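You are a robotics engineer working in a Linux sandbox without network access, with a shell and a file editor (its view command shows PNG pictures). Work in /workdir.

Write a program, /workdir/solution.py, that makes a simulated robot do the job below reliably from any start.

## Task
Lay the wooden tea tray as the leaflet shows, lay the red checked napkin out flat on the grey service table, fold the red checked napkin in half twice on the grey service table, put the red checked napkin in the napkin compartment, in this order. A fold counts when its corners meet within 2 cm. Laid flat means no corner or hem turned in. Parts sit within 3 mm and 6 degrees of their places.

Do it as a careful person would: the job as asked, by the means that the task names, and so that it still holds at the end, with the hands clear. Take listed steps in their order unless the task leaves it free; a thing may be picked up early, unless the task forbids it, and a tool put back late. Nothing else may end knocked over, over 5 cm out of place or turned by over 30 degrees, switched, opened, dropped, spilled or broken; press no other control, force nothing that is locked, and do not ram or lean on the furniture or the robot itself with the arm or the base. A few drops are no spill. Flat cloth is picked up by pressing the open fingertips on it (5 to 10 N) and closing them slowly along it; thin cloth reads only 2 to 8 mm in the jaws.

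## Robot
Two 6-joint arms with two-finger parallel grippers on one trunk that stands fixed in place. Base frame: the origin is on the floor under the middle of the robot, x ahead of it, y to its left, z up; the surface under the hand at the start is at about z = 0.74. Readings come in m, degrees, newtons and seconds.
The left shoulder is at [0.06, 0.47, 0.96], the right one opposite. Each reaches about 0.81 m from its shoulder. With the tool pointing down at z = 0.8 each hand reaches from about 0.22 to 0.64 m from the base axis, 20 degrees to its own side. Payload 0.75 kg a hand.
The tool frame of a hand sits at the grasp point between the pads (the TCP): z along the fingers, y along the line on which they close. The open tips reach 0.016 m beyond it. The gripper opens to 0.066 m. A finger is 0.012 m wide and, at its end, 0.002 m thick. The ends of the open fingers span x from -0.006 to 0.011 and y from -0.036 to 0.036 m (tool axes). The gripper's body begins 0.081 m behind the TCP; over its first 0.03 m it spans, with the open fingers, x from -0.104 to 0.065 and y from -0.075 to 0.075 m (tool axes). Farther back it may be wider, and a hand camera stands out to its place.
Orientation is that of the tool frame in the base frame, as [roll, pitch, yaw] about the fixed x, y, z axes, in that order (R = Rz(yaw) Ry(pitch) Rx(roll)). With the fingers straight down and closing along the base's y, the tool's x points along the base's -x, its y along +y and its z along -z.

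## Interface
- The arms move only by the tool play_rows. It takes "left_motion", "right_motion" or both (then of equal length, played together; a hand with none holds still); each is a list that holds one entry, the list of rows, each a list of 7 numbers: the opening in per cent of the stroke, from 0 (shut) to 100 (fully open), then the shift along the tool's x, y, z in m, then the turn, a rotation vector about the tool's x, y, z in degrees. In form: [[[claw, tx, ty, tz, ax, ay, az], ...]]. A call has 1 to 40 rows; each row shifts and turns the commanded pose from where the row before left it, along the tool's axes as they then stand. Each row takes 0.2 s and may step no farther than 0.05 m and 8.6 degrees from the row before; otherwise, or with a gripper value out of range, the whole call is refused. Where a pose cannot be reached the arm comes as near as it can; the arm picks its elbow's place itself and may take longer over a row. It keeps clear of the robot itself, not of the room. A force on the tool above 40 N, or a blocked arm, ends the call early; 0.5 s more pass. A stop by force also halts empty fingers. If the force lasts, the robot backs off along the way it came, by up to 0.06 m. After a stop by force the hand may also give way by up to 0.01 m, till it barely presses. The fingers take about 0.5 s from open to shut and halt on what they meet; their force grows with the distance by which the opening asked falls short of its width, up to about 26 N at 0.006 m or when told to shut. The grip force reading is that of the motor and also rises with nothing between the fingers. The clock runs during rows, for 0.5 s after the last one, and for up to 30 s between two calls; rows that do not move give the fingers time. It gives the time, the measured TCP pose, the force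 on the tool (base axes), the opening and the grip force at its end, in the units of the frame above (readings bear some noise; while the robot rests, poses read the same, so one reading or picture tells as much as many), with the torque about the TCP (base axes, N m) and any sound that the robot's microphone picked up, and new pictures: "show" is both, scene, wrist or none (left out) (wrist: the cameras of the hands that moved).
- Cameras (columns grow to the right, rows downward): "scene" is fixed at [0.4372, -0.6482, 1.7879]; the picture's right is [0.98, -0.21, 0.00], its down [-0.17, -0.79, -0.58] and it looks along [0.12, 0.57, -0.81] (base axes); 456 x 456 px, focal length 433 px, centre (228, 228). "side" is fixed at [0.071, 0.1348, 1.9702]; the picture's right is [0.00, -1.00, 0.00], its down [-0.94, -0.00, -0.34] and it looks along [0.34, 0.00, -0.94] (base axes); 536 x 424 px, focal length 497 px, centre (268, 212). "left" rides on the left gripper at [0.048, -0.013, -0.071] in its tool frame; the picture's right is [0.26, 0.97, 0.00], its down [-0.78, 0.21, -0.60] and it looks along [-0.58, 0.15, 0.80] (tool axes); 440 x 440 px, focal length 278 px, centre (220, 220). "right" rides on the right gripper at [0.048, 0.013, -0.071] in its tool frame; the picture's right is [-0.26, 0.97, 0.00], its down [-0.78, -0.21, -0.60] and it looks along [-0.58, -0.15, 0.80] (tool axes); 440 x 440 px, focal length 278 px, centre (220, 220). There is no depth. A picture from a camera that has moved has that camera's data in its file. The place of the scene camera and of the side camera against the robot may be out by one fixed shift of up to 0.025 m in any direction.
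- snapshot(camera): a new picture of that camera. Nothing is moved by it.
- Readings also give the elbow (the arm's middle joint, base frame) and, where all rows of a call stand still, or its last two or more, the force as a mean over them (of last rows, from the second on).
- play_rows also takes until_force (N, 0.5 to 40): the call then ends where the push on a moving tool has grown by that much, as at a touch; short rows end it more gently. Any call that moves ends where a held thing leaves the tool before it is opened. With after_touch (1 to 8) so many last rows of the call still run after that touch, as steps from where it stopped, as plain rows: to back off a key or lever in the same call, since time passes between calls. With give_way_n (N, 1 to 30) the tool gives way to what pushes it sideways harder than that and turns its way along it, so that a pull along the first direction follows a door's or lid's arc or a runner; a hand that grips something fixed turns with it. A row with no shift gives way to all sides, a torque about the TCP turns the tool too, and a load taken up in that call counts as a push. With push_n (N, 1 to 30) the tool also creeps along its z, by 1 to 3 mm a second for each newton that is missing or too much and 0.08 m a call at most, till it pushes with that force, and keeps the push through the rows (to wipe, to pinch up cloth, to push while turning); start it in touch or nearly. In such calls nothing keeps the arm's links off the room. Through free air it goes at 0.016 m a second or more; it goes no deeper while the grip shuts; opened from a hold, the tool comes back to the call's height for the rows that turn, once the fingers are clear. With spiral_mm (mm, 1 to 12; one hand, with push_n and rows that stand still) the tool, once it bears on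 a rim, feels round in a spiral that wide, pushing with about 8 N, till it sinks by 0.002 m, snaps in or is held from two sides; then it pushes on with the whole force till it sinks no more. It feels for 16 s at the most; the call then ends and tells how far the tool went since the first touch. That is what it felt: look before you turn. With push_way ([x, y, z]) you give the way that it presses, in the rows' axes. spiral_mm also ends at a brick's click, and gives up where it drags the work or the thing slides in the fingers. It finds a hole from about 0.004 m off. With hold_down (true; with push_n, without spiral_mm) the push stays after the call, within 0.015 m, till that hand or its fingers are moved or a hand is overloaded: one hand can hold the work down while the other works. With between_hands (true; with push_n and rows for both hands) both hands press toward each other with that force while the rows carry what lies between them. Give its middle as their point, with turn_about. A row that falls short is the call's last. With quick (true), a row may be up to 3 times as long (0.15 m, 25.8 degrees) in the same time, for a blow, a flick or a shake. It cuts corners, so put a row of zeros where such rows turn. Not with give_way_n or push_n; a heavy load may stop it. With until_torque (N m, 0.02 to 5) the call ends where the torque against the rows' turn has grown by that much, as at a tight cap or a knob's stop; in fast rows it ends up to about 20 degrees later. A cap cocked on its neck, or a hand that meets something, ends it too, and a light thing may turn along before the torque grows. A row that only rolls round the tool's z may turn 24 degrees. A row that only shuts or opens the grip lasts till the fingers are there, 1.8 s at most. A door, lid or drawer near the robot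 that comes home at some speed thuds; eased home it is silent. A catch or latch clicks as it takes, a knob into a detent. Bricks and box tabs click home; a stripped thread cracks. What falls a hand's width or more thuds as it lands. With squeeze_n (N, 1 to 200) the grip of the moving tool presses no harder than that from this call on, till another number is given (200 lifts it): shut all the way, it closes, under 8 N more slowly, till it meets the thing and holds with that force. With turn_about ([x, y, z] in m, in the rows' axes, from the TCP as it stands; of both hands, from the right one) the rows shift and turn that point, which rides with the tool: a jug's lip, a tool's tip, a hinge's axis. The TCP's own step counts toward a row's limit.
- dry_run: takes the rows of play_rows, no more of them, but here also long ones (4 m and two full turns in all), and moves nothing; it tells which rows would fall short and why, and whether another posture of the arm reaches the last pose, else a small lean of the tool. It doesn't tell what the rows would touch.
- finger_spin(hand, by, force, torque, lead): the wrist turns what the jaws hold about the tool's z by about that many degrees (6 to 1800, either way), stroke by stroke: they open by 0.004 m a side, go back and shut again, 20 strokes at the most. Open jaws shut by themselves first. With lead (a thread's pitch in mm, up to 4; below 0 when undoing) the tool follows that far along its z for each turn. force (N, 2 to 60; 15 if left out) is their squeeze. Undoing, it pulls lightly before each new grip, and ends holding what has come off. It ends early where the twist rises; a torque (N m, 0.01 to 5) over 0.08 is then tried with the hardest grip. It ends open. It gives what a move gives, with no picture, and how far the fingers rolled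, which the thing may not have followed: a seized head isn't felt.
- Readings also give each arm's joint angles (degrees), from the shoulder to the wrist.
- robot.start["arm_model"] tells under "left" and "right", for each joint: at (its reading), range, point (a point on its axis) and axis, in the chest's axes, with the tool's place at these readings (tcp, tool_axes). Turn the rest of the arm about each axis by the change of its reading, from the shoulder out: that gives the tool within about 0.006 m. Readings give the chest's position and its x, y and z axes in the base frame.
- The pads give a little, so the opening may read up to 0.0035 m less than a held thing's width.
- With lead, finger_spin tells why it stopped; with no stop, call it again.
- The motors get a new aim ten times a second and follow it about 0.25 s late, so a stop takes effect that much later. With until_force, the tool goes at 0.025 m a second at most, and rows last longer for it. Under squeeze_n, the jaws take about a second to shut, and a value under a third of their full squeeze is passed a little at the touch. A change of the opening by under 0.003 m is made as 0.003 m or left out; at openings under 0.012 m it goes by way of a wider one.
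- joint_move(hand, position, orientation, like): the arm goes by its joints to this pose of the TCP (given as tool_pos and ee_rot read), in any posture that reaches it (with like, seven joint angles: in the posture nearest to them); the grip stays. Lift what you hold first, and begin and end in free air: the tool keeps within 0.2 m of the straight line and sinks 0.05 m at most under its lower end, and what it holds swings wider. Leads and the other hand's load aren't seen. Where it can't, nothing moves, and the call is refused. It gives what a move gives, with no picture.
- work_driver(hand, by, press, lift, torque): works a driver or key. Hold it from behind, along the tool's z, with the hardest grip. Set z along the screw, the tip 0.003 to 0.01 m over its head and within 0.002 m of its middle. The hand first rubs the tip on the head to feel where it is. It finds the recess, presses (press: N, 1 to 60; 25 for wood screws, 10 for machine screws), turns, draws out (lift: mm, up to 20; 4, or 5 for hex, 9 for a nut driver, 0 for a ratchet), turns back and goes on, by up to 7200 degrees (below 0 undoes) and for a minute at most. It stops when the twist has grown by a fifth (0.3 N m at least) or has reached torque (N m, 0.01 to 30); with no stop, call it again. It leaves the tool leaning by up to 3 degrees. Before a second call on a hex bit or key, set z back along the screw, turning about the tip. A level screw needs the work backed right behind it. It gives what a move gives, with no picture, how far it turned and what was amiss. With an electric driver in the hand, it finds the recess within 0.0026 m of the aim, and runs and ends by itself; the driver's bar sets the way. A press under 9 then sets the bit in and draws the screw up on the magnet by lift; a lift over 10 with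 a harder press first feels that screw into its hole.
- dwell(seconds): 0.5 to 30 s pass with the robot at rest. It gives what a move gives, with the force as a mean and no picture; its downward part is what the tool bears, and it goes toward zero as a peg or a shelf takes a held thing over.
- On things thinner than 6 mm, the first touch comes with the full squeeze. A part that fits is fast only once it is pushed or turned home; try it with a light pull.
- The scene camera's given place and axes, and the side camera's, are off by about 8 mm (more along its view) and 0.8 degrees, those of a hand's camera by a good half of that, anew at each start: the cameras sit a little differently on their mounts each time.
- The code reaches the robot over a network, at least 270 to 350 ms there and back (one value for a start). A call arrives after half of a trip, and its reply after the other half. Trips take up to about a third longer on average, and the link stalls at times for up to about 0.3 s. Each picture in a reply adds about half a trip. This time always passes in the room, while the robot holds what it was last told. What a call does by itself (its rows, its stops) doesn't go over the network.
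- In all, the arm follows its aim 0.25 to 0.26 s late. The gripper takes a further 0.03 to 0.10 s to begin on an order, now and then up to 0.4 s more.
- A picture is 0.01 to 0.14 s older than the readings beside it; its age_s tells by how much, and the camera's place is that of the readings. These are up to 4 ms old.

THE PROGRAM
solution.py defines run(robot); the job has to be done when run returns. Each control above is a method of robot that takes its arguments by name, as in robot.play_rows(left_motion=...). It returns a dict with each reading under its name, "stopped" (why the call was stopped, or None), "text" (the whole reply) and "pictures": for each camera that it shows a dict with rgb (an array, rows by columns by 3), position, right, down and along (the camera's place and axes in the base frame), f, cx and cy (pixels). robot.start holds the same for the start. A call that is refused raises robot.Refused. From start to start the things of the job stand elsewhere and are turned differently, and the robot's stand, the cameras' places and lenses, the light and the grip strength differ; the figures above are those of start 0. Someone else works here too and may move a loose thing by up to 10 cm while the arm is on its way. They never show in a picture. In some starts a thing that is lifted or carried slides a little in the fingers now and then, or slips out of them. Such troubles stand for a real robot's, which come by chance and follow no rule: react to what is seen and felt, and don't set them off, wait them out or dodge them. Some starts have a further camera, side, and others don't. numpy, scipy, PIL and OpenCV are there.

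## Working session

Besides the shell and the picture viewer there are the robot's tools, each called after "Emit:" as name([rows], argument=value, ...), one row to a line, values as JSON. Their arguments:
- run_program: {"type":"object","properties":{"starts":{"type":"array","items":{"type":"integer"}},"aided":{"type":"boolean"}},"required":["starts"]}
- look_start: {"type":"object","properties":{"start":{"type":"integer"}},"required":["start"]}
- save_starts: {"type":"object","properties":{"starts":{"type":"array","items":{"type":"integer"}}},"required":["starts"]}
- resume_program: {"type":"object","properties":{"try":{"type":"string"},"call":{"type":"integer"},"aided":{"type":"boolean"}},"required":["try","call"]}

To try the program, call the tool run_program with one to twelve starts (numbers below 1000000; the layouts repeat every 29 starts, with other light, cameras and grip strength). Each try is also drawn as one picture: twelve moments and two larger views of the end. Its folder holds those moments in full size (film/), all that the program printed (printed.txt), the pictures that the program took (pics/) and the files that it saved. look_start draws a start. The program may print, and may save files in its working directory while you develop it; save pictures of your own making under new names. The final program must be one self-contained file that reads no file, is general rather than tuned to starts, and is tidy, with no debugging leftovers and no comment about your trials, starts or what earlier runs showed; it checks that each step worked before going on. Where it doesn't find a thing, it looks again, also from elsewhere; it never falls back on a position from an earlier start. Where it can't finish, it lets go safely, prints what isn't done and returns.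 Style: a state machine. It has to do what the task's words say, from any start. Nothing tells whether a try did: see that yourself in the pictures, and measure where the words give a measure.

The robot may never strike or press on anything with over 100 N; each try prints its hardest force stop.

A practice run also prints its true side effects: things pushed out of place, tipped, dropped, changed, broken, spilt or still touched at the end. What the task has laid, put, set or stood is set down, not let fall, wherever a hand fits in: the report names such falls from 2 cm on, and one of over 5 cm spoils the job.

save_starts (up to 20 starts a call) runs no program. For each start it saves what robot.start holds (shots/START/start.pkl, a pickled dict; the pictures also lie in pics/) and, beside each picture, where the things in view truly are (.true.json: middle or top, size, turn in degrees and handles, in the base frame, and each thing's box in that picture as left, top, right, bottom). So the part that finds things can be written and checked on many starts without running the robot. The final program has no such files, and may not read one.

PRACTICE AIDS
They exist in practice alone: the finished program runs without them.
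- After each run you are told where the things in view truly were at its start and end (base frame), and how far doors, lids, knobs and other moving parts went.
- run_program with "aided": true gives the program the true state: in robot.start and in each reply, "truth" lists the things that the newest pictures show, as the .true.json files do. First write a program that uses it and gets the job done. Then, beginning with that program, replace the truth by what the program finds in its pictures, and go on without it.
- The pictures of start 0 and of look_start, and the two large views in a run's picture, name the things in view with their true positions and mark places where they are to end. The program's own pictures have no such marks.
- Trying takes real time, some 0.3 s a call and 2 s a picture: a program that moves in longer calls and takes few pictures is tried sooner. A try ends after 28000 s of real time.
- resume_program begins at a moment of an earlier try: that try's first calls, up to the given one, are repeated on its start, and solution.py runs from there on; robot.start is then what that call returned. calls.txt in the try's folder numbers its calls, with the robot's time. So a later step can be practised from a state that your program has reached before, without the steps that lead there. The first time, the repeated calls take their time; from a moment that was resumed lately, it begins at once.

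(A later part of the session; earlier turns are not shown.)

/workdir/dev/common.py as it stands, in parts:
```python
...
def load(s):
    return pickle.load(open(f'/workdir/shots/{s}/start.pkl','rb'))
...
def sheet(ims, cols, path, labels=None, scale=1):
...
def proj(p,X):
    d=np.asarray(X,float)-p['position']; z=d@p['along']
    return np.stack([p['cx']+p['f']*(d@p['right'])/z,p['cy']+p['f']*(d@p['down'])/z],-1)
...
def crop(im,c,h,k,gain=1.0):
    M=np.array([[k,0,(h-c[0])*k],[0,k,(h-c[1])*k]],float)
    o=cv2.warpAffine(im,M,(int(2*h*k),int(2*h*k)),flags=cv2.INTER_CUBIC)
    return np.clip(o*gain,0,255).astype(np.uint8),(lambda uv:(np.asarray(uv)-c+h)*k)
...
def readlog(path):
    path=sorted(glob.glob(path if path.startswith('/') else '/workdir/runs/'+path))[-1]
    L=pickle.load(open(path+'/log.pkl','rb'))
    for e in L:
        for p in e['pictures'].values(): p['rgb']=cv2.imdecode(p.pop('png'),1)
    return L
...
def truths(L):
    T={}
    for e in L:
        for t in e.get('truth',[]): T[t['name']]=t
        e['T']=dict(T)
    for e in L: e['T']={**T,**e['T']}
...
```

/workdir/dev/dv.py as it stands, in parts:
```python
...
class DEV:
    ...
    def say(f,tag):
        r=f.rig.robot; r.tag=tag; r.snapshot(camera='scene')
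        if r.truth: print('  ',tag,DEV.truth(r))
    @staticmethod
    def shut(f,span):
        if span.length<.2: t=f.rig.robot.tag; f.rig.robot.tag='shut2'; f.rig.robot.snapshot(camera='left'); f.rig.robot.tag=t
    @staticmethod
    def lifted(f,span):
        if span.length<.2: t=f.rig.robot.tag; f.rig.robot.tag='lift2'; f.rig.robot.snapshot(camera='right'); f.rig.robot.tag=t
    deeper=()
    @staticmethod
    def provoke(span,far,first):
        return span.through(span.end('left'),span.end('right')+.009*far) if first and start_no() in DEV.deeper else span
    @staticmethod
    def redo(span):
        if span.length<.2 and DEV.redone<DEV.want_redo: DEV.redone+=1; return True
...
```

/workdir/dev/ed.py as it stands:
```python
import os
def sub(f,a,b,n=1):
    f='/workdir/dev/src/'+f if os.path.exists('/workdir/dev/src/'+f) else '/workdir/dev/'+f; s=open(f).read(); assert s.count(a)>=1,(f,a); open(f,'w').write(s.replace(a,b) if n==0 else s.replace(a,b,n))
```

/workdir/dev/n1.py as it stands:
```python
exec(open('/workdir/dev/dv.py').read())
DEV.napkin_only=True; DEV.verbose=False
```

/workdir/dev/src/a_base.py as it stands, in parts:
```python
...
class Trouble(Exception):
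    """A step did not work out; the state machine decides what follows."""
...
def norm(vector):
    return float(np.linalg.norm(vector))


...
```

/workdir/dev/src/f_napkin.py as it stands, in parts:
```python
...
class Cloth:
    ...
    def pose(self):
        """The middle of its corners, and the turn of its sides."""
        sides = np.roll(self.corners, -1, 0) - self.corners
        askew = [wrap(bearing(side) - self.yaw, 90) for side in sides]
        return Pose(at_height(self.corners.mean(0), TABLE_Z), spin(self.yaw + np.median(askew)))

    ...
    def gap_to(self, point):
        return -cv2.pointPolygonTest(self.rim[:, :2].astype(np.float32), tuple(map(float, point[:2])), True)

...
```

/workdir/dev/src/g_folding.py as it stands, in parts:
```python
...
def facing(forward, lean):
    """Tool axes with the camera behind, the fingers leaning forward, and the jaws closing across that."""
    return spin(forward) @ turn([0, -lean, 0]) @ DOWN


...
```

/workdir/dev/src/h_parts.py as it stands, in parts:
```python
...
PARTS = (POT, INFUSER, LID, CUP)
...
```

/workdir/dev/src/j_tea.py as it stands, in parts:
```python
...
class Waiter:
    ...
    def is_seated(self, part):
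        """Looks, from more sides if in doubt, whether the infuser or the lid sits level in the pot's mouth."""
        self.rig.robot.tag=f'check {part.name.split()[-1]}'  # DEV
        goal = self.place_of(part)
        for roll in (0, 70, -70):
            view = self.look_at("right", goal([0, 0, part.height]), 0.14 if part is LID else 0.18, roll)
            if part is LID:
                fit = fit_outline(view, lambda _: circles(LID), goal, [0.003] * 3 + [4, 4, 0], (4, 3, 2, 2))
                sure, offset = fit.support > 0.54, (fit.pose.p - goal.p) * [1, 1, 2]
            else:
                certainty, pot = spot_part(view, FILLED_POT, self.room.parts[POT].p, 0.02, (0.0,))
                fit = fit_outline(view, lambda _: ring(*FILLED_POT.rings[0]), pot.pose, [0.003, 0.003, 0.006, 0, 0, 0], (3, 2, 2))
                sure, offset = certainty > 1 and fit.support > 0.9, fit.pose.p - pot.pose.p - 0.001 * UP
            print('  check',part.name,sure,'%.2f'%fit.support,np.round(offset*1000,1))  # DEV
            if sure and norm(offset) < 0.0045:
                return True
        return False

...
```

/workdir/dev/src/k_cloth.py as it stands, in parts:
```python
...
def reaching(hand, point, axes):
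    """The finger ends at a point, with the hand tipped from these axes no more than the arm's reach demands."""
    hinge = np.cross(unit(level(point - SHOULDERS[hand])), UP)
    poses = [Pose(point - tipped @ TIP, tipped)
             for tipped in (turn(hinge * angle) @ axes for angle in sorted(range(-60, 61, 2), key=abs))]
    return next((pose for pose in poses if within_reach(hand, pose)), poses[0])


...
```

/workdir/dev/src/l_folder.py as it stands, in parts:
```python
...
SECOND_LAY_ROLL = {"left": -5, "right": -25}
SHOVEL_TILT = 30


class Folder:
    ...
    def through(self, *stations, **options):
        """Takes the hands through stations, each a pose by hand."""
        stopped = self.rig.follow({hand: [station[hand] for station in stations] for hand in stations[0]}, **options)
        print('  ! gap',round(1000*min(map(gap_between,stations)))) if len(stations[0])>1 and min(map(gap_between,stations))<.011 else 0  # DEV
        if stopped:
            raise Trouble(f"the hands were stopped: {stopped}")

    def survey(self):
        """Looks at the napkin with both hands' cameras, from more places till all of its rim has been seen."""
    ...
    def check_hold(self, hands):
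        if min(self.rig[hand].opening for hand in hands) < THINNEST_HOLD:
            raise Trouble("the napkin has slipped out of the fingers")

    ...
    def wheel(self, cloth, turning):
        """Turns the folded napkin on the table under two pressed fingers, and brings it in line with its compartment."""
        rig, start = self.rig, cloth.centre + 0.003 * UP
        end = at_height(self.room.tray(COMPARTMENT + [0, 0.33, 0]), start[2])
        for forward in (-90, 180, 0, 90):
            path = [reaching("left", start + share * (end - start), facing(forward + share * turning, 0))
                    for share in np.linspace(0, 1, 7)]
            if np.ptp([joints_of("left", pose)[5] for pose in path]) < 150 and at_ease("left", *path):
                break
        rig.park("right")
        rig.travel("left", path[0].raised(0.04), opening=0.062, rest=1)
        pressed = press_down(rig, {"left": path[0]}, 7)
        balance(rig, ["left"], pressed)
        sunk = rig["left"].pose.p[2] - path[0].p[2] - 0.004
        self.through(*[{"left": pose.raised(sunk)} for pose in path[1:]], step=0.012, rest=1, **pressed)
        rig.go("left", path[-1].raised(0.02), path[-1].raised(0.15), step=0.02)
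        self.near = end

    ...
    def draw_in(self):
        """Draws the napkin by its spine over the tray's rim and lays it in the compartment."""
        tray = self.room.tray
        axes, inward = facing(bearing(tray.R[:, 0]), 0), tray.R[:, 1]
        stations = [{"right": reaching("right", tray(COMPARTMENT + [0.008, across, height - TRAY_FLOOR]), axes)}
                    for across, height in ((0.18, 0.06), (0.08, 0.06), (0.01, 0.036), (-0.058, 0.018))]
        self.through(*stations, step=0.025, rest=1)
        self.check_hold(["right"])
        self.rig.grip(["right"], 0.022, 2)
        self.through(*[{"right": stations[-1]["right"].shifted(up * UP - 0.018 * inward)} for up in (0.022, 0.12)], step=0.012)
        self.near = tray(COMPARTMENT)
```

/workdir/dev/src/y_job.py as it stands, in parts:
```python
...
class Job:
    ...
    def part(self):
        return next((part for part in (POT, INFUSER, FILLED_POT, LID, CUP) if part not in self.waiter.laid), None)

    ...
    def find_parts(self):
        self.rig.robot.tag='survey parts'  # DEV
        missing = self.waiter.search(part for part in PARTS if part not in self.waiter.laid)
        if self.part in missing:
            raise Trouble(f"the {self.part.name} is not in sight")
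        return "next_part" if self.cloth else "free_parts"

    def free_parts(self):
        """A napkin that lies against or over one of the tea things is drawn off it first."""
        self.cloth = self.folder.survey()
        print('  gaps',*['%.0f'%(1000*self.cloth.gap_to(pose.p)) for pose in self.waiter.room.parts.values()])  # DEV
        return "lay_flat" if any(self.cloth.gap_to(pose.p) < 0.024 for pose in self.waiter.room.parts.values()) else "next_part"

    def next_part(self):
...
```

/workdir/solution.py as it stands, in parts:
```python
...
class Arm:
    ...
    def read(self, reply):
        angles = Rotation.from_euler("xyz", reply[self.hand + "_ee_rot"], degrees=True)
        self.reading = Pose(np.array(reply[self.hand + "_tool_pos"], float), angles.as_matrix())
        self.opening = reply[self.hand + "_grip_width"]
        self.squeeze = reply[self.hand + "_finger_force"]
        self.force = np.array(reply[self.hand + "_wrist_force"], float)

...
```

```bash
cd /workdir/dev; cat > t_stage.py <<'E'
"""corner offsets by stage, in the napkin's frame: a = toward the open side, b = away from the spine; relative to the corners' mean"""
import sys,glob,pickle,numpy as np
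from common import *
def stages(d):
    L=pickle.load(open(d+'/log.pkl','rb')); S={}
    for e in L:
        N=[t for t in e.get('truth',[]) if t['name']=='red checked napkin']
        if N: S[e['tag']]=N[0]
    return S
def offs(N):
    C=np.array(N['own_corners'])[:,:2]; m=C.mean(0); dg=m-N['centre'][:2]; a=np.arctan2(dg[1],dg[0])-np.pi/4
    R=np.array([[np.cos(a),-np.sin(a)],[np.sin(a),np.cos(a)]]); return 1000*(C-m)@R
def mx(N): C=np.array(N['own_corners']); return 1000*np.linalg.norm(C[:,None]-C,axis=2).max()
if __name__=='__main__':
    A=[];names=[]
    for run in sys.argv[1:]:
        for d in sorted(glob.glob(f'/workdir/runs/{run}_start*')):
            S=stages(d); out=open(d+'/out.txt').read()
            if 'check_napkin' not in S or 'lower layer' in out: continue
            mid=S.get('check_turn') or S.get('take_napkin')
            st=[S['check_second_fold'],mid,S['check_napkin']]
            if mx(st[0])>28: continue
            A.append([offs(N) for N in st]); names.append(d[-12:])
    A=np.array(A); np.set_printoptions(precision=1,suppress=True)
    print(len(A),'order 0 3 2 1')
    o=[0,3,2,1]
    for nm,X in (('table',A[:,0]),('wheel',A[:,1]),('tray',A[:,2]),('d wheel',A[:,1]-A[:,0]),('d stow',A[:,2]-A[:,1])):
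        print('%8s'%nm,'a',X.mean(0)[o,0],'sd',X.std(0)[o,0],' b',X.mean(0)[o,1],'sd',X.std(0)[o,1],' 0-1 a %.1f sd %.1f'%((X[:,0,0]-X[:,1,0]).mean(),(X[:,0,0]-X[:,1,0]).std()))
E
python3 t_stage.py 036 037 038 040; python3 t_stage.py 036; python3 t_stage.py 037;python3 t_stage.py 038 040
```

```text
36 order 0 3 2 1
   table a [ 0.4 -0.6  2.8 -2.6] sd [4.4 2.9 3.3 2.8]  b [-5.   0.7  3.9  0.5] sd [2.2 1.8 1.6 3. ]  0-1 a 3.0 sd 6.3
   wheel a [ 2.1 -0.6  1.8 -3.3] sd [4.7 3.3 3.5 3.2]  b [-4.3  1.4  3.2 -0.2] sd [2.2 2.2 1.8 3.1]  0-1 a 5.3 sd 6.9
    tray a [-0.8  1.4  1.3 -2. ] sd [30.5  9.3 11.  11.3]  b [-2.   2.4  1.5 -1.9] sd [9.3 3.9 4.1 4.3]  0-1 a 1.3 sd 41.6
 d wheel a [ 1.7 -0.1 -1.  -0.6] sd [1.6 1.7 1.  2.2]  b [ 0.7  0.7 -0.7 -0.7] sd [1.8 1.6 1.2 2. ]  0-1 a 2.3 sd 3.5
  d stow a [-2.8  2.1 -0.5  1.2] sd [30.6  8.1 10.7 12.1]  b [ 2.4  1.  -1.6 -1.7] sd [9.7 4.6 3.7 3.3]  0-1 a -4.1 sd 42.7
9 order 0 3 2 1
   table a [ 2.9 -1.4  1.  -2.5] sd [3.  2.7 3.6 2.8]  b [-4.8  1.3  3.4  0.2] sd [2.5 2.4 2.6 3.6]  0-1 a 5.4 sd 5.0
   wheel a [ 5.  -1.9 -0.6 -2.6] sd [2.9 2.7 3.8 2.4]  b [-2.6  3.5  1.7 -2.7] sd [1.7 2.  2.3 3.6]  0-1 a 7.6 sd 4.9
    tray a [ 5.8 -0.8 -1.8 -3.2] sd [3.8 3.2 3.9 3.1]  b [ 1.6  2.5 -0.1 -4. ] sd [1.8 2.1 3.  3.5]  0-1 a 8.9 sd 6.7
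 d wheel a [ 2.1 -0.5 -1.6 -0. ] sd [1.  1.6 1.  2.2]  b [ 2.3  2.3 -1.7 -2.8] sd [1.1 1.1 1.6 1.9]  0-1 a 2.2 sd 2.9
  d stow a [ 0.7  1.1 -1.2 -0.6] sd [1.7 1.2 1.4 2.1]  b [ 4.2 -1.  -1.8 -1.4] sd [1.7 1.1 1.1 1.5]  0-1 a 1.3 sd 3.8
10 order 0 3 2 1
   table a [ 1.   0.4  3.1 -4.5] sd [4.4 2.7 3.1 3.1]  b [-6.3  0.8  3.7  1.7] sd [1.9 1.2 0.8 2.1]  0-1 a 5.5 sd 7.1
   wheel a [ 3.   0.6  2.  -5.6] sd [4.  3.7 3.  4. ]  b [-4.5  1.1  2.8  0.6] sd [1.9 2.1 0.9 2. ]  0-1 a 8.7 sd 7.0
    tray a [-13.5   5.7   6.4   1.5] sd [55.2 16.5 19.1 20.3]  b [-7.7  3.2  3.3  1.2] sd [15.9  6.6  6.3  3.9]  0-1 a -15.0 sd 75.5
 d wheel a [ 2.   0.2 -1.2 -1.1] sd [1.7 2.6 1.1 3. ]  b [ 1.8  0.2 -0.9 -1.1] sd [1.3 2.1 1.1 1.4]  0-1 a 3.2 sd 4.5
  d stow a [-16.5   5.    4.4   7.1] sd [55.6 14.7 19.3 21.7]  b [-3.2  2.1  0.5  0.6] sd [16.9  8.1  6.   3.2]  0-1 a -23.7 sd 77.2
17 order 0 3 2 1
   table a [-1.3 -0.7  3.5 -1.5] sd [4.2 3.  3.  1.9]  b [-4.4  0.3  4.3 -0.1] sd [1.9 1.6 1.1 2.8]  0-1 a 0.3 sd 5.2
   wheel a [-0.  -0.7  3.  -2.2] sd [4.8 3.  3.  2.2]  b [-5.2  0.5  4.1  0.6] sd [2.  1.4 1.2 2.6]  0-1 a 2.2 sd 6.4
    tray a [ 3.3  0.1  0.  -3.5] sd [5.3 2.2 3.3 3.3]  b [-0.5  1.8  1.4 -2.7] sd [2.3 1.8 2.  3.9]  0-1 a 6.8 sd 8.3
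 d wheel a [ 1.2 -0.  -0.5 -0.7] sd [1.8 0.6 0.7 1.4]  b [-0.7  0.2 -0.1  0.7] sd [1.1 0.4 0.5 1.1]  0-1 a 1.9 sd 3.0
  d stow a [ 3.3  0.8 -3.  -1.2] sd [3.  1.6 1.6 2.1]  b [ 4.7  1.3 -2.7 -3.2] sd [2.4 1.4 1.6 3.2]  0-1 a 4.6 sd 4.6
```

```bash
cd /workdir/dev; cat > t_v.py <<'E'
from common import *
import sys
ims=[];lab=[]
for s in sys.argv[2:]:
    L=readlog(f'{sys.argv[1]}_start{s}')
    for t in ('check_second_fold','check_turn','check_napkin'):
        es=[(e,c) for e in L if e['tag']==t for c in e['pictures'] if c in('left','right')]
        e,c=es[0]; p=e['pictures'][c]; N=[t for t in e['truth'] if 'napkin' in t['name'] and 'red' in t['name']][0]
        u=proj(p,N['centre']); im=crop(p['rgb'],u,140,1.3)[0]
        ims.append(np.clip(im*(110/max(im.mean(),40))**.7,0,255).astype(np.uint8)); lab.append(f"{s} {t}")
sheet(ims,3,'/workdir/view/a.png',lab)
E
python3 t_v.py 040 230 224 231
```

```text
(no output)
```

View /workdir/view/a.png

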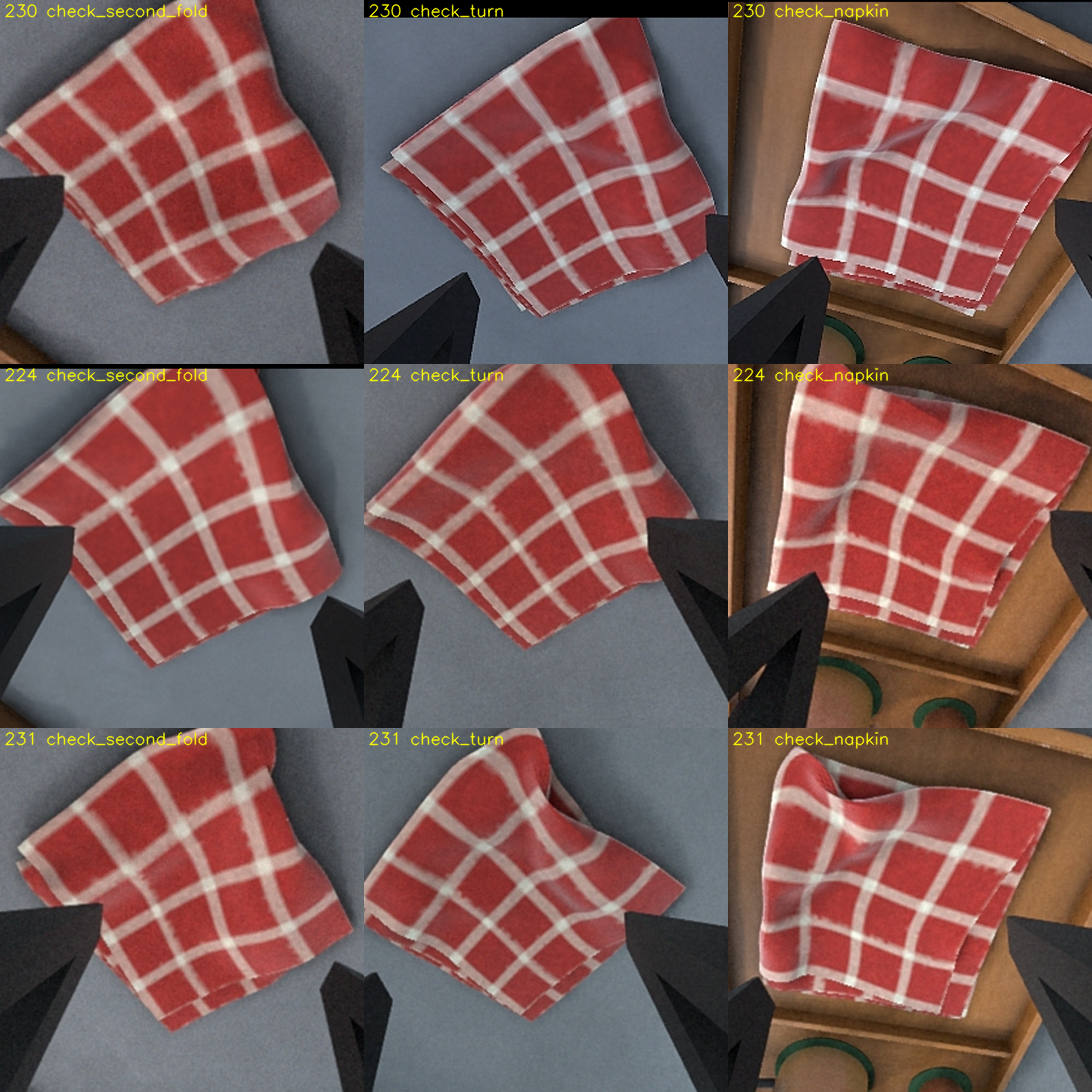

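```bash
cd /workdir/dev; cat > t_lid.py <<'E'
from common import *
import sys,glob
ims=[];lab=[]
for d in ['040_start229','040_start215','040_start217','040_start230','037_start205','037_start208','037_start212']:
    L=readlog(d); truths(L)
    for e in [e for e in L if e['tag']=='check lid' and 'right' in e['pictures']][:4 if '229' in d else 1]:
        p=e['pictures']['right']; c=np.array(e['T']['tea infuser']['centre']); c[2]=0.82
        im=crop(p['rgb'],proj(p,c),100,1.3)[0]
        ims.append(im); lab.append(d[-3:])
L=readlog('040_start229'); e=[e for e in L if e['tag']=='survey parts' and 'left' in e['pictures']][0]
ims.append(cv2.resize(e['pictures']['left']['rgb'],(260,260))); lab.append('search')
sheet(ims,5,'/workdir/view/a.png',lab)
E
python3 t_lid.py; grep -h "check lid" ../runs/037_*/out.txt ../runs/040_*/out.txt | awk '{print $3,$4}' | tr '\n' ';'; grep -h "check infuser" ../runs/040_*/out.txt | cut -c16- | tr '\n' ';'
```

```text
1.64 [0.1;1.64 [;1.61 [;1.64 [;1.65 [0.5;1.58 [-1.1;1.64 [;1.50 [-0.9;1.57 [2.8;1.64 [;1.64 [0.;1.64 [-0.1;True 0.97;True 0.97;True 0.98;True 0.98;True 0.98;True 0.98;True 0.86;False 0.42;False 0.46;False 0.50;False 0.44;False 0.45;False 0.53;False 0.42;False 0.43;True 0.55;True 0.98;True 0.98; True 1.00 [-0.2 -0.1  0.4]; True 1.00 [ 1.2  0.2 -1.7]; True 1.00 [ 0.3 -0.3 -0.4]; True 1.00 [-0.4 -0.1 -0.2]; True 1.00 [-0.1  0.8  0.2]; True 1.00 [ 0.  -0.2 -0.8]; True 1.00 [-1.7  0.2 -0.2]; True 1.00 [-1.1 -0.9  0.2]; True 1.00 [ 0.4 -0.4  1.8]; True 1.00 [-0.6 -0.2 -0. ];
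```

View /workdir/view/a.png

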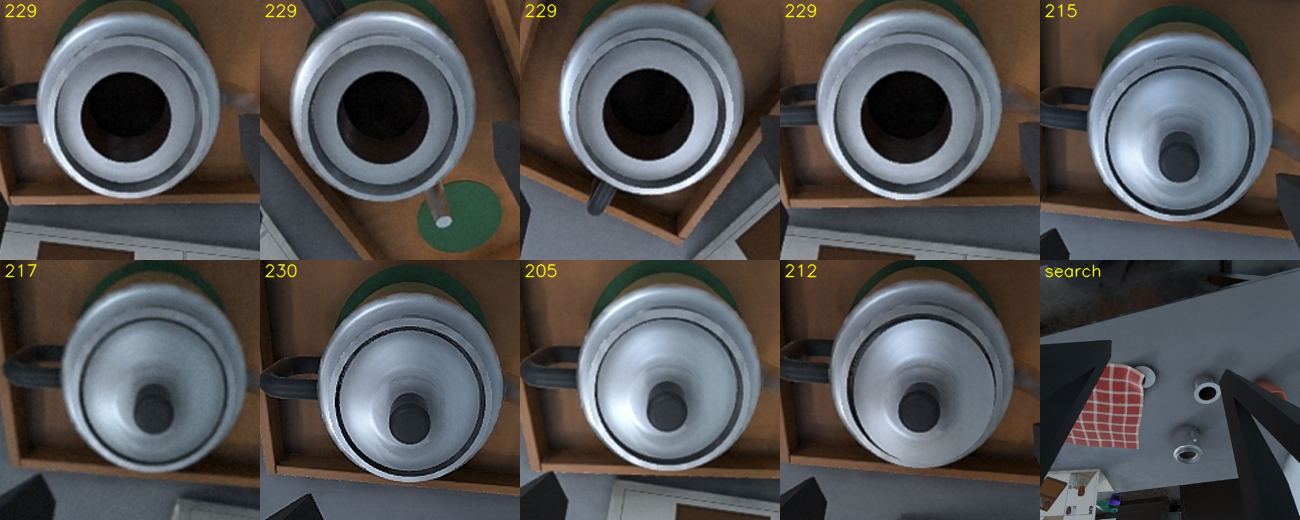

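```bash
cd /workdir/dev; sed -n '121,140p' ../runs/040_start229/out.txt | cut -c1-170; for s in 227 231; do echo == $s; grep -A1 "drag left\|STATE check_flat\|STATE free" ../runs/040_start$s/out.txt | grep -v "^--\|STATE" | cut -c1-170; done; grep -B4 -A3 "not in the hand" ../runs/040_start2{21,30}/out.txt | cut -c22-190
```

```text
  saw10 c 466,53 yaw -24 size 330,329 sides 319,292,324,323 area 0.974 hid 0.03 | T c 466,53 top 38 open 1.0 sides 316,313,321,324
STATE lay_flat t 544 n 225
   drag left -131,135 0 by -54,-24
   drag right -131,-135 0 by 45,-77
STATE check_flat t 560 n 232
  saw6 c 452,26 yaw -7 size 331,325 sides 325,305,308,325 area 0.939 hid 0.00 | T c 454,27 top 14 open 0.98 sides 322,306,305,324
STATE lay_flat t 567 n 235
   drag left 131,135 20 by 5,38
   drag right -131,-135 0 by 19,-12
STATE check_flat t 582 n 242
  saw6 c 479,50 yaw 3 size 333,327 sides 324,313,325,324 area 0.977 hid 0.00 | T c 480,50 top 5 open 1.0 sides 321,313,322,323
STATE lay_flat t 589 n 245
   drag left -131,135 0 by 0,5
   drag right -131,-135 0 by -13,-7
STATE check_flat t 603 n 252
  saw6 c 474,45 yaw 1 size 333,329 sides 325,320,326,325 area 0.985 hid 0.00 | T c 474,44 top 3 open 1.0 sides 322,319,322,323
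STATE fold_once t 610 n 255
   end left reach 8.5 strip 3.0 offset 4.3 1
   end right reach 19.0 strip 25.0 offset -4.7 1
   land 0.0 -0.7
== 227
  saw6 c 426,54 yaw -19 size 342,334 sides 331,324,323,325 area 0.989 hid 0.00 | T c 435,51 top 15 open 1.0 sides 320,320,323,323
   drag left -91,135 0 by -100,-53
   drag right -111,-135 0 by -26,-69
  saw8 c 377,18 yaw -3 size 326,330 sides 314,315,321,324 area 0.971 hid 0.00 | T c 378,19 top 9 open 1.0 sides 311,317,321,324
  saw8 c 378,17 yaw -3 size 328,330 sides 312,315,321,323 area 0.968 hid 0.00 | T c 377,19 top 9 open 1.0 sides 310,317,321,322
   drag left -131,135 -20 by -16,22
   drag right -111,-135 0 by -3,14
  saw8 c 363,34 yaw -3 size 331,329 sides 321,312,321,323 area 0.966 hid 0.00 | T c 365,36 top 7 open 1.0 sides 316,313,321,322
   drag left 131,135 0 by 6,20
   drag right 131,-135 10 by 13,19
  saw8 c 372,43 yaw 0 size 330,329 sides 322,313,320,324 area 0.974 hid 0.00 | T c 373,46 top 6 open 1.0 sides 318,313,320,324
== 231
  saw10 c 478,5 yaw 12 size 335,330 sides 325,320,320,323 area 0.994 hid 0.02 | T c 478,5 top 6 open 1.0 sides 323,323,323,323
  saw10 c 479,4 yaw 12 size 337,329 sides 326,320,321,324 area 0.992 hid 0.03 | T c 478,5 top 6 open 1.0 sides 323,323,323,323
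   drag left 131,135 20 by 29,19
   drag right -111,-135 -20 by -40,59
  saw6 c 472,42 yaw 3 size 327,321 sides 316,306,312,324 area 0.900 hid 0.00 | T c 472,37 top 5 open 0.94 sides 313,304,309,321
   drag left -131,135 0 by 0,32
   drag right 131,-135 30 by 7,2
  saw8 c 471,46 yaw 0 size 324,326 sides 321,320,322,321 area 0.952 hid 0.00 | T c 471,47 top 5 open 0.99 sides 317,318,319,318
   drag left -131,135 0 by 0,4
   drag right 131,-135 30 by 3,-2
  saw6 c 472,46 yaw 0 size 326,326 sides 321,321,322,323 area 0.954 hid 0.00 | T c 472,47 top 5 open 1.0 sides 318,319,319,319
   drag left -131,135 0 by -2,4
   drag right 131,-135 30 by 3,-1
  saw6 c 475,46 yaw 0 size 325,327 sides 320,321,322,323 area 0.956 hid 0.01 | T c 474,46 top 4 open 1.0 sides 317,320,319,320
  saw6 c 471,46 yaw 2 size 318,325 sides 314,321,303,324 area 0.930 hid 0.00 | T c 469,47 top 15 open 0.98 sides 311,320,302,323
   drag left 131,135 20 by 14,-2
   drag right 131,-135 30 by 14,-2
  saw6 c 477,45 yaw 1 size 328,324 sides 321,323,315,323 area 0.959 hid 0.01 | T c 475,45 top 9 open 1.0 sides 318,321,313,320
   drag left -131,135 0 by 0,7
   drag right -131,-135 0 by -9,5
  saw8 c 476,48 yaw 0 size 328,326 sides 320,319,319,322 area 0.961 hid 0.00 | T c 475,47 top 4 open 1.0 sides 317,319,317,320
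out.txt-STATE next_part t 176 n 69
out.txt-STATE hand_over t 176 n 69
out.txt-   near infuser 1.70 [0.3 0.5 0.6] cost 0.1
out.txt-   take [0.7 1.1 0.4] None
out.txt:hand_over: the infuser is not in the hand (stopped in row 4 (left hand): the held thing left the tool; the commanded pose is now the measured one)
out.txt-STATE find_parts t 200 n 82
out.txt-STATE next_part t 209 n 85
out.txt-STATE hand_over t 209 n 85

out.txt-STATE next_part t 155 n 57
out.txt-STATE hand_over t 155 n 57
out.txt-   near infuser 1.70 [-1.5  0.2  1.4] cost 0.1
out.txt-   take [0.9 0.4 0.6] None
out.txt:hand_over: the infuser is not in the hand (None)
out.txt-STATE find_parts t 175 n 68
out.txt-STATE next_part t 182 n 70
out.txt-STATE hand_over t 182 n 70
out.txt-   near infuser 1.70 [-0.2  0.2  2.1] cost 0.1
out.txt-   take [1.3 0.  0.4] None
out.txt:hand_over: the infuser is not in the hand (stopped in row 4 (left hand): the held thing left the tool; the commanded pose is now the measured one)
out.txt-STATE find_parts t 201 n 80
out.txt-STATE next_part t 207 n 82
out.txt-STATE hand_over t 207 n 82
```

```bash
cd /workdir/dev; cat > t_flat2.py <<'E'
import sys,glob,re
rows=[]
for run in sys.argv[1:]:
    for d in sorted(glob.glob(f'/workdir/runs/{run}_start*')):
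        o=open(d+'/out.txt').read()
        i=o.find('   end left')
        if i<0 or 'lower layer' in o or 'fold_once:' in o: continue
        m=re.findall(r'sides (\S+) area (\S+) hid \S+ \| T c \S+ top (\d+) open \S+ sides (\S+)',o[:i])[-1]
        f1=re.findall(r'top (\d+) open \S+ (-?\d+,-?\d+ \| -?\d+,-?\d+)\n',o); mx=re.findall(r'MAX (\d+)',o)
        rows.append((sum(323-int(x) for x in m[3].split(',')),d[-12:].replace('_start',':'),m[0],m[1],m[3],'top',m[2],'F1',f1[0][1] if f1 else '',mx[:1],mx[-1:],o.count('drag left')))
for r in sorted(rows): print(*r)
E
python3 t_flat2.py 036 037 038 040
```

```text
-1 037:203 324,323,324,316 0.984 323,323,324,323 top 2 F1 -8,6 | -4,5 ['16'] ['9'] 0
-1 038:203 325,323,325,316 0.986 323,323,324,323 top 2 F1 -6,4 | -1,4 ['10'] ['11'] 0
0 036:180 322,323,328,322 0.994 322,323,324,323 top 1 F1 -12,7 | 0,6 ['9'] ['7'] 1
0 037:206 325,324,325,324 0.995 323,323,323,323 top 1 F1 -6,6 | -3,6 ['11'] ['16'] 1
1 038:204 326,324,327,324 0.996 322,323,323,323 top 2 F1 -7,6 | -3,6 ['168'] ['168'] 0
1 038:207 325,325,325,324 0.991 323,323,322,323 top 1 F1 -8,4 | -1,4 ['8'] ['14'] 1
1 040:224 323,325,326,326 0.993 320,324,323,324 top 1 F1 -3,6 | 0,6 ['12'] ['16'] 1
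2 037:204 325,323,324,323 0.992 322,324,321,323 top 2 F1 -9,6 | -5,6 ['12'] ['14'] 1
2 037:211 323,323,324,327 0.992 321,323,322,324 top 1 F1 -5,4 | -2,4 ['10'] ['8'] 1
2 040:215 321,321,324,322 0.980 320,324,323,323 top 1 F1 -6,5 | 0,5 ['8'] ['5'] 1
3 040:217 320,323,326,325 0.985 320,323,323,323 top 2 F1 -10,4 | 3,4 ['16'] ['8'] 1
4 038:209 325,324,325,321 0.993 322,323,323,320 top 2 F1 -10,5 | 0,5 ['11'] ['14'] 1
6 037:209 326,325,325,320 0.988 323,324,322,317 top 2 F1 -10,4 | 2,3 ['15'] ['12'] 1
6 037:213 322,324,324,327 0.988 319,323,321,323 top 5 F1 -11,3 | -2,3 ['17'] ['13'] 1
6 040:229 325,320,326,325 0.985 322,319,322,323 top 3 F1 -8,5 | -3,11 ['10'] ['12'] 3
6 040:230 323,323,322,322 0.972 321,322,321,322 top 2 F1 -10,5 | 2,5 ['11'] ['19'] 1
7 036:192 328,320,323,320 0.984 323,321,321,320 top 3 F1 -8,10 | -3,7 ['16'] ['15'] 2
7 037:210 322,318,318,324 0.977 323,320,318,324 top 2 F1 -4,4 | 2,7 ['15'] ['18'] 1
8 036:130 321,324,324,325 0.985 317,323,321,323 top 3 F1 -10,5 | -3,5 ['16'] ['21'] 2
8 038:213 321,319,324,323 0.980 318,321,321,324 top 3 F1 -8,2 | 0,3 ['11'] ['12'] 1
9 /036:44 324,320,320,326 0.988 322,320,318,323 top 6 F1 -5,3 | -1,6 ['14'] ['13'] 1
9 036:188 321,324,324,322 0.982 319,322,320,322 top 4 F1 -9,5 | -2,6 ['15'] ['14'] 2
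9 040:221 326,323,322,319 0.973 324,321,320,318 top 3 F1 -9,8 | -1,5 ['12'] ['17'] 2
10 037:207 323,325,317,322 0.988 322,323,317,320 top 3 F1 -9,4 | -4,2 ['30'] ['28'] 2
10 037:212 324,318,323,326 0.990 322,318,319,323 top 6 F1 -5,4 | -1,7 ['21'] ['4'] 1
10 038:210 324,320,318,326 0.976 322,319,318,323 top 2 F1 -6,2 | 0,5 ['9'] ['6'] 1
10 038:212 325,318,321,326 0.989 323,317,318,324 top 7 F1 -7,2 | 0,5 ['12'] ['9'] 1
10 040:218 325,320,318,320 0.979 323,319,317,323 top 7 F1 -10,2 | 2,6 ['10'] ['13'] 1
11 /036:15 323,320,318,324 0.977 323,319,315,324 top 9 F1 -8,2 | 0,6 ['9'] ['9'] 1
12 037:205 324,320,315,323 0.981 322,321,314,323 top 5 F1 -6,3 | 3,6 ['10'] ['10'] 1
13 /036:38 320,317,324,325 0.984 321,316,319,323 top 8 F1 -6,2 | 2,5 ['11'] ['13'] 1
14 038:169 314,320,323,324 0.977 314,319,321,324 top 6 F1 -6,4 | -1,7 ['15'] ['8'] 1
16 036:179 320,318,321,321 0.972 317,318,320,321 top 4 F1 -7,2 | 0,5 ['14'] ['19'] 2
17 040:227 322,313,320,324 0.974 318,313,320,324 top 6 F1 -2,7 | -2,13 ['24'] ['9'] 3
17 040:228 315,322,324,323 0.978 312,317,322,324 top 2 F1 -5,2 | -1,7 ['11'] ['12'] 1
19 036:134 323,315,320,318 0.945 321,317,316,319 top 4 F1 -9,2 | -1,1 ['13'] ['18'] 4
21 037:214 313,314,322,324 0.962 312,314,321,324 top 6 F1 -3,7 | 1,12 ['11'] ['13'] 1
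```

```bash
cd /workdir/dev; python3 - <<'E'
from ed import sub
sub('j_tea.py','fit.support > 0.54,','fit.support > 0.7,')
sub('y_job.py','''        if self.part in missing:
            raise Trouble(f"the {self.part.name} is not in sight")
        return "next_part" if self.cloth else "free_parts"
''','''        if self.cloth is None:
            return "free_parts"
        if self.part in missing:
            raise Trouble(f"the {self.part.name} is not in sight")
        return "next_part"
''')
sub('y_job.py','''        """A napkin that lies against or over one of the tea things is drawn off it first."""
        self.cloth = self.folder.survey()
''','''        """A napkin that lies against one of the tea things, or may be hiding one, is drawn aside first."""
        self.cloth, found = self.folder.survey(), self.waiter.room.parts
''')
sub('y_job.py','''        return "lay_flat" if any(self.cloth.gap_to(pose.p) < 0.024 for pose in self.waiter.room.parts.values()) else "next_part"
''','''        in_the_way = len(found) < len(PARTS) or any(self.cloth.gap_to(pose.p) < 0.024 for pose in found.values())
        return "lay_flat" if in_the_way else "next_part"
''')
sub('l_folder.py','''        for forward in (-90, 180, 0, 90):
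            path = [reaching("left", start + share * (end - start), facing(forward + share * turning, 0))
                    for share in np.linspace(0, 1, 7)]
''','''        angles = np.r_[np.linspace(0, turning + WHEEL_BACK, 7), turning + WHEEL_BACK / 2, turning]
        for forward in (-90, 180, 0, 90):
            path = [reaching("left", start + min(k / 6, 1) * (end - start), facing(forward + angle, 0))
                    for k, angle in enumerate(angles)]
''')
sub('l_folder.py','SHOVEL_TILT = 30\n','SHOVEL_TILT = 30\nWHEEL_BACK = 20     # turning too far and back again undoes the lag of the lowest layer\n')
sub('l_folder.py','''        self.through(*stations, step=0.025, rest=1)
        self.check_hold(["right"])
''','''        if DEV.trace: [(DEV.say(self,f'stow{k}'),self.through(st,step=.025)) for k,st in enumerate(stations)]; DEV.say(self,'stow4'); stations=stations[-1:]  # DEV
        self.through(*stations, step=0.025, rest=1)
        self.check_hold(["right"])
''')
E
sed -i 's/    deeper=()/    deeper=(); trace=False/' dv.py; echo "DEV.trace=True" >> n1.py; python3 build.py dev n1.py
```

```text
2009 lines
```

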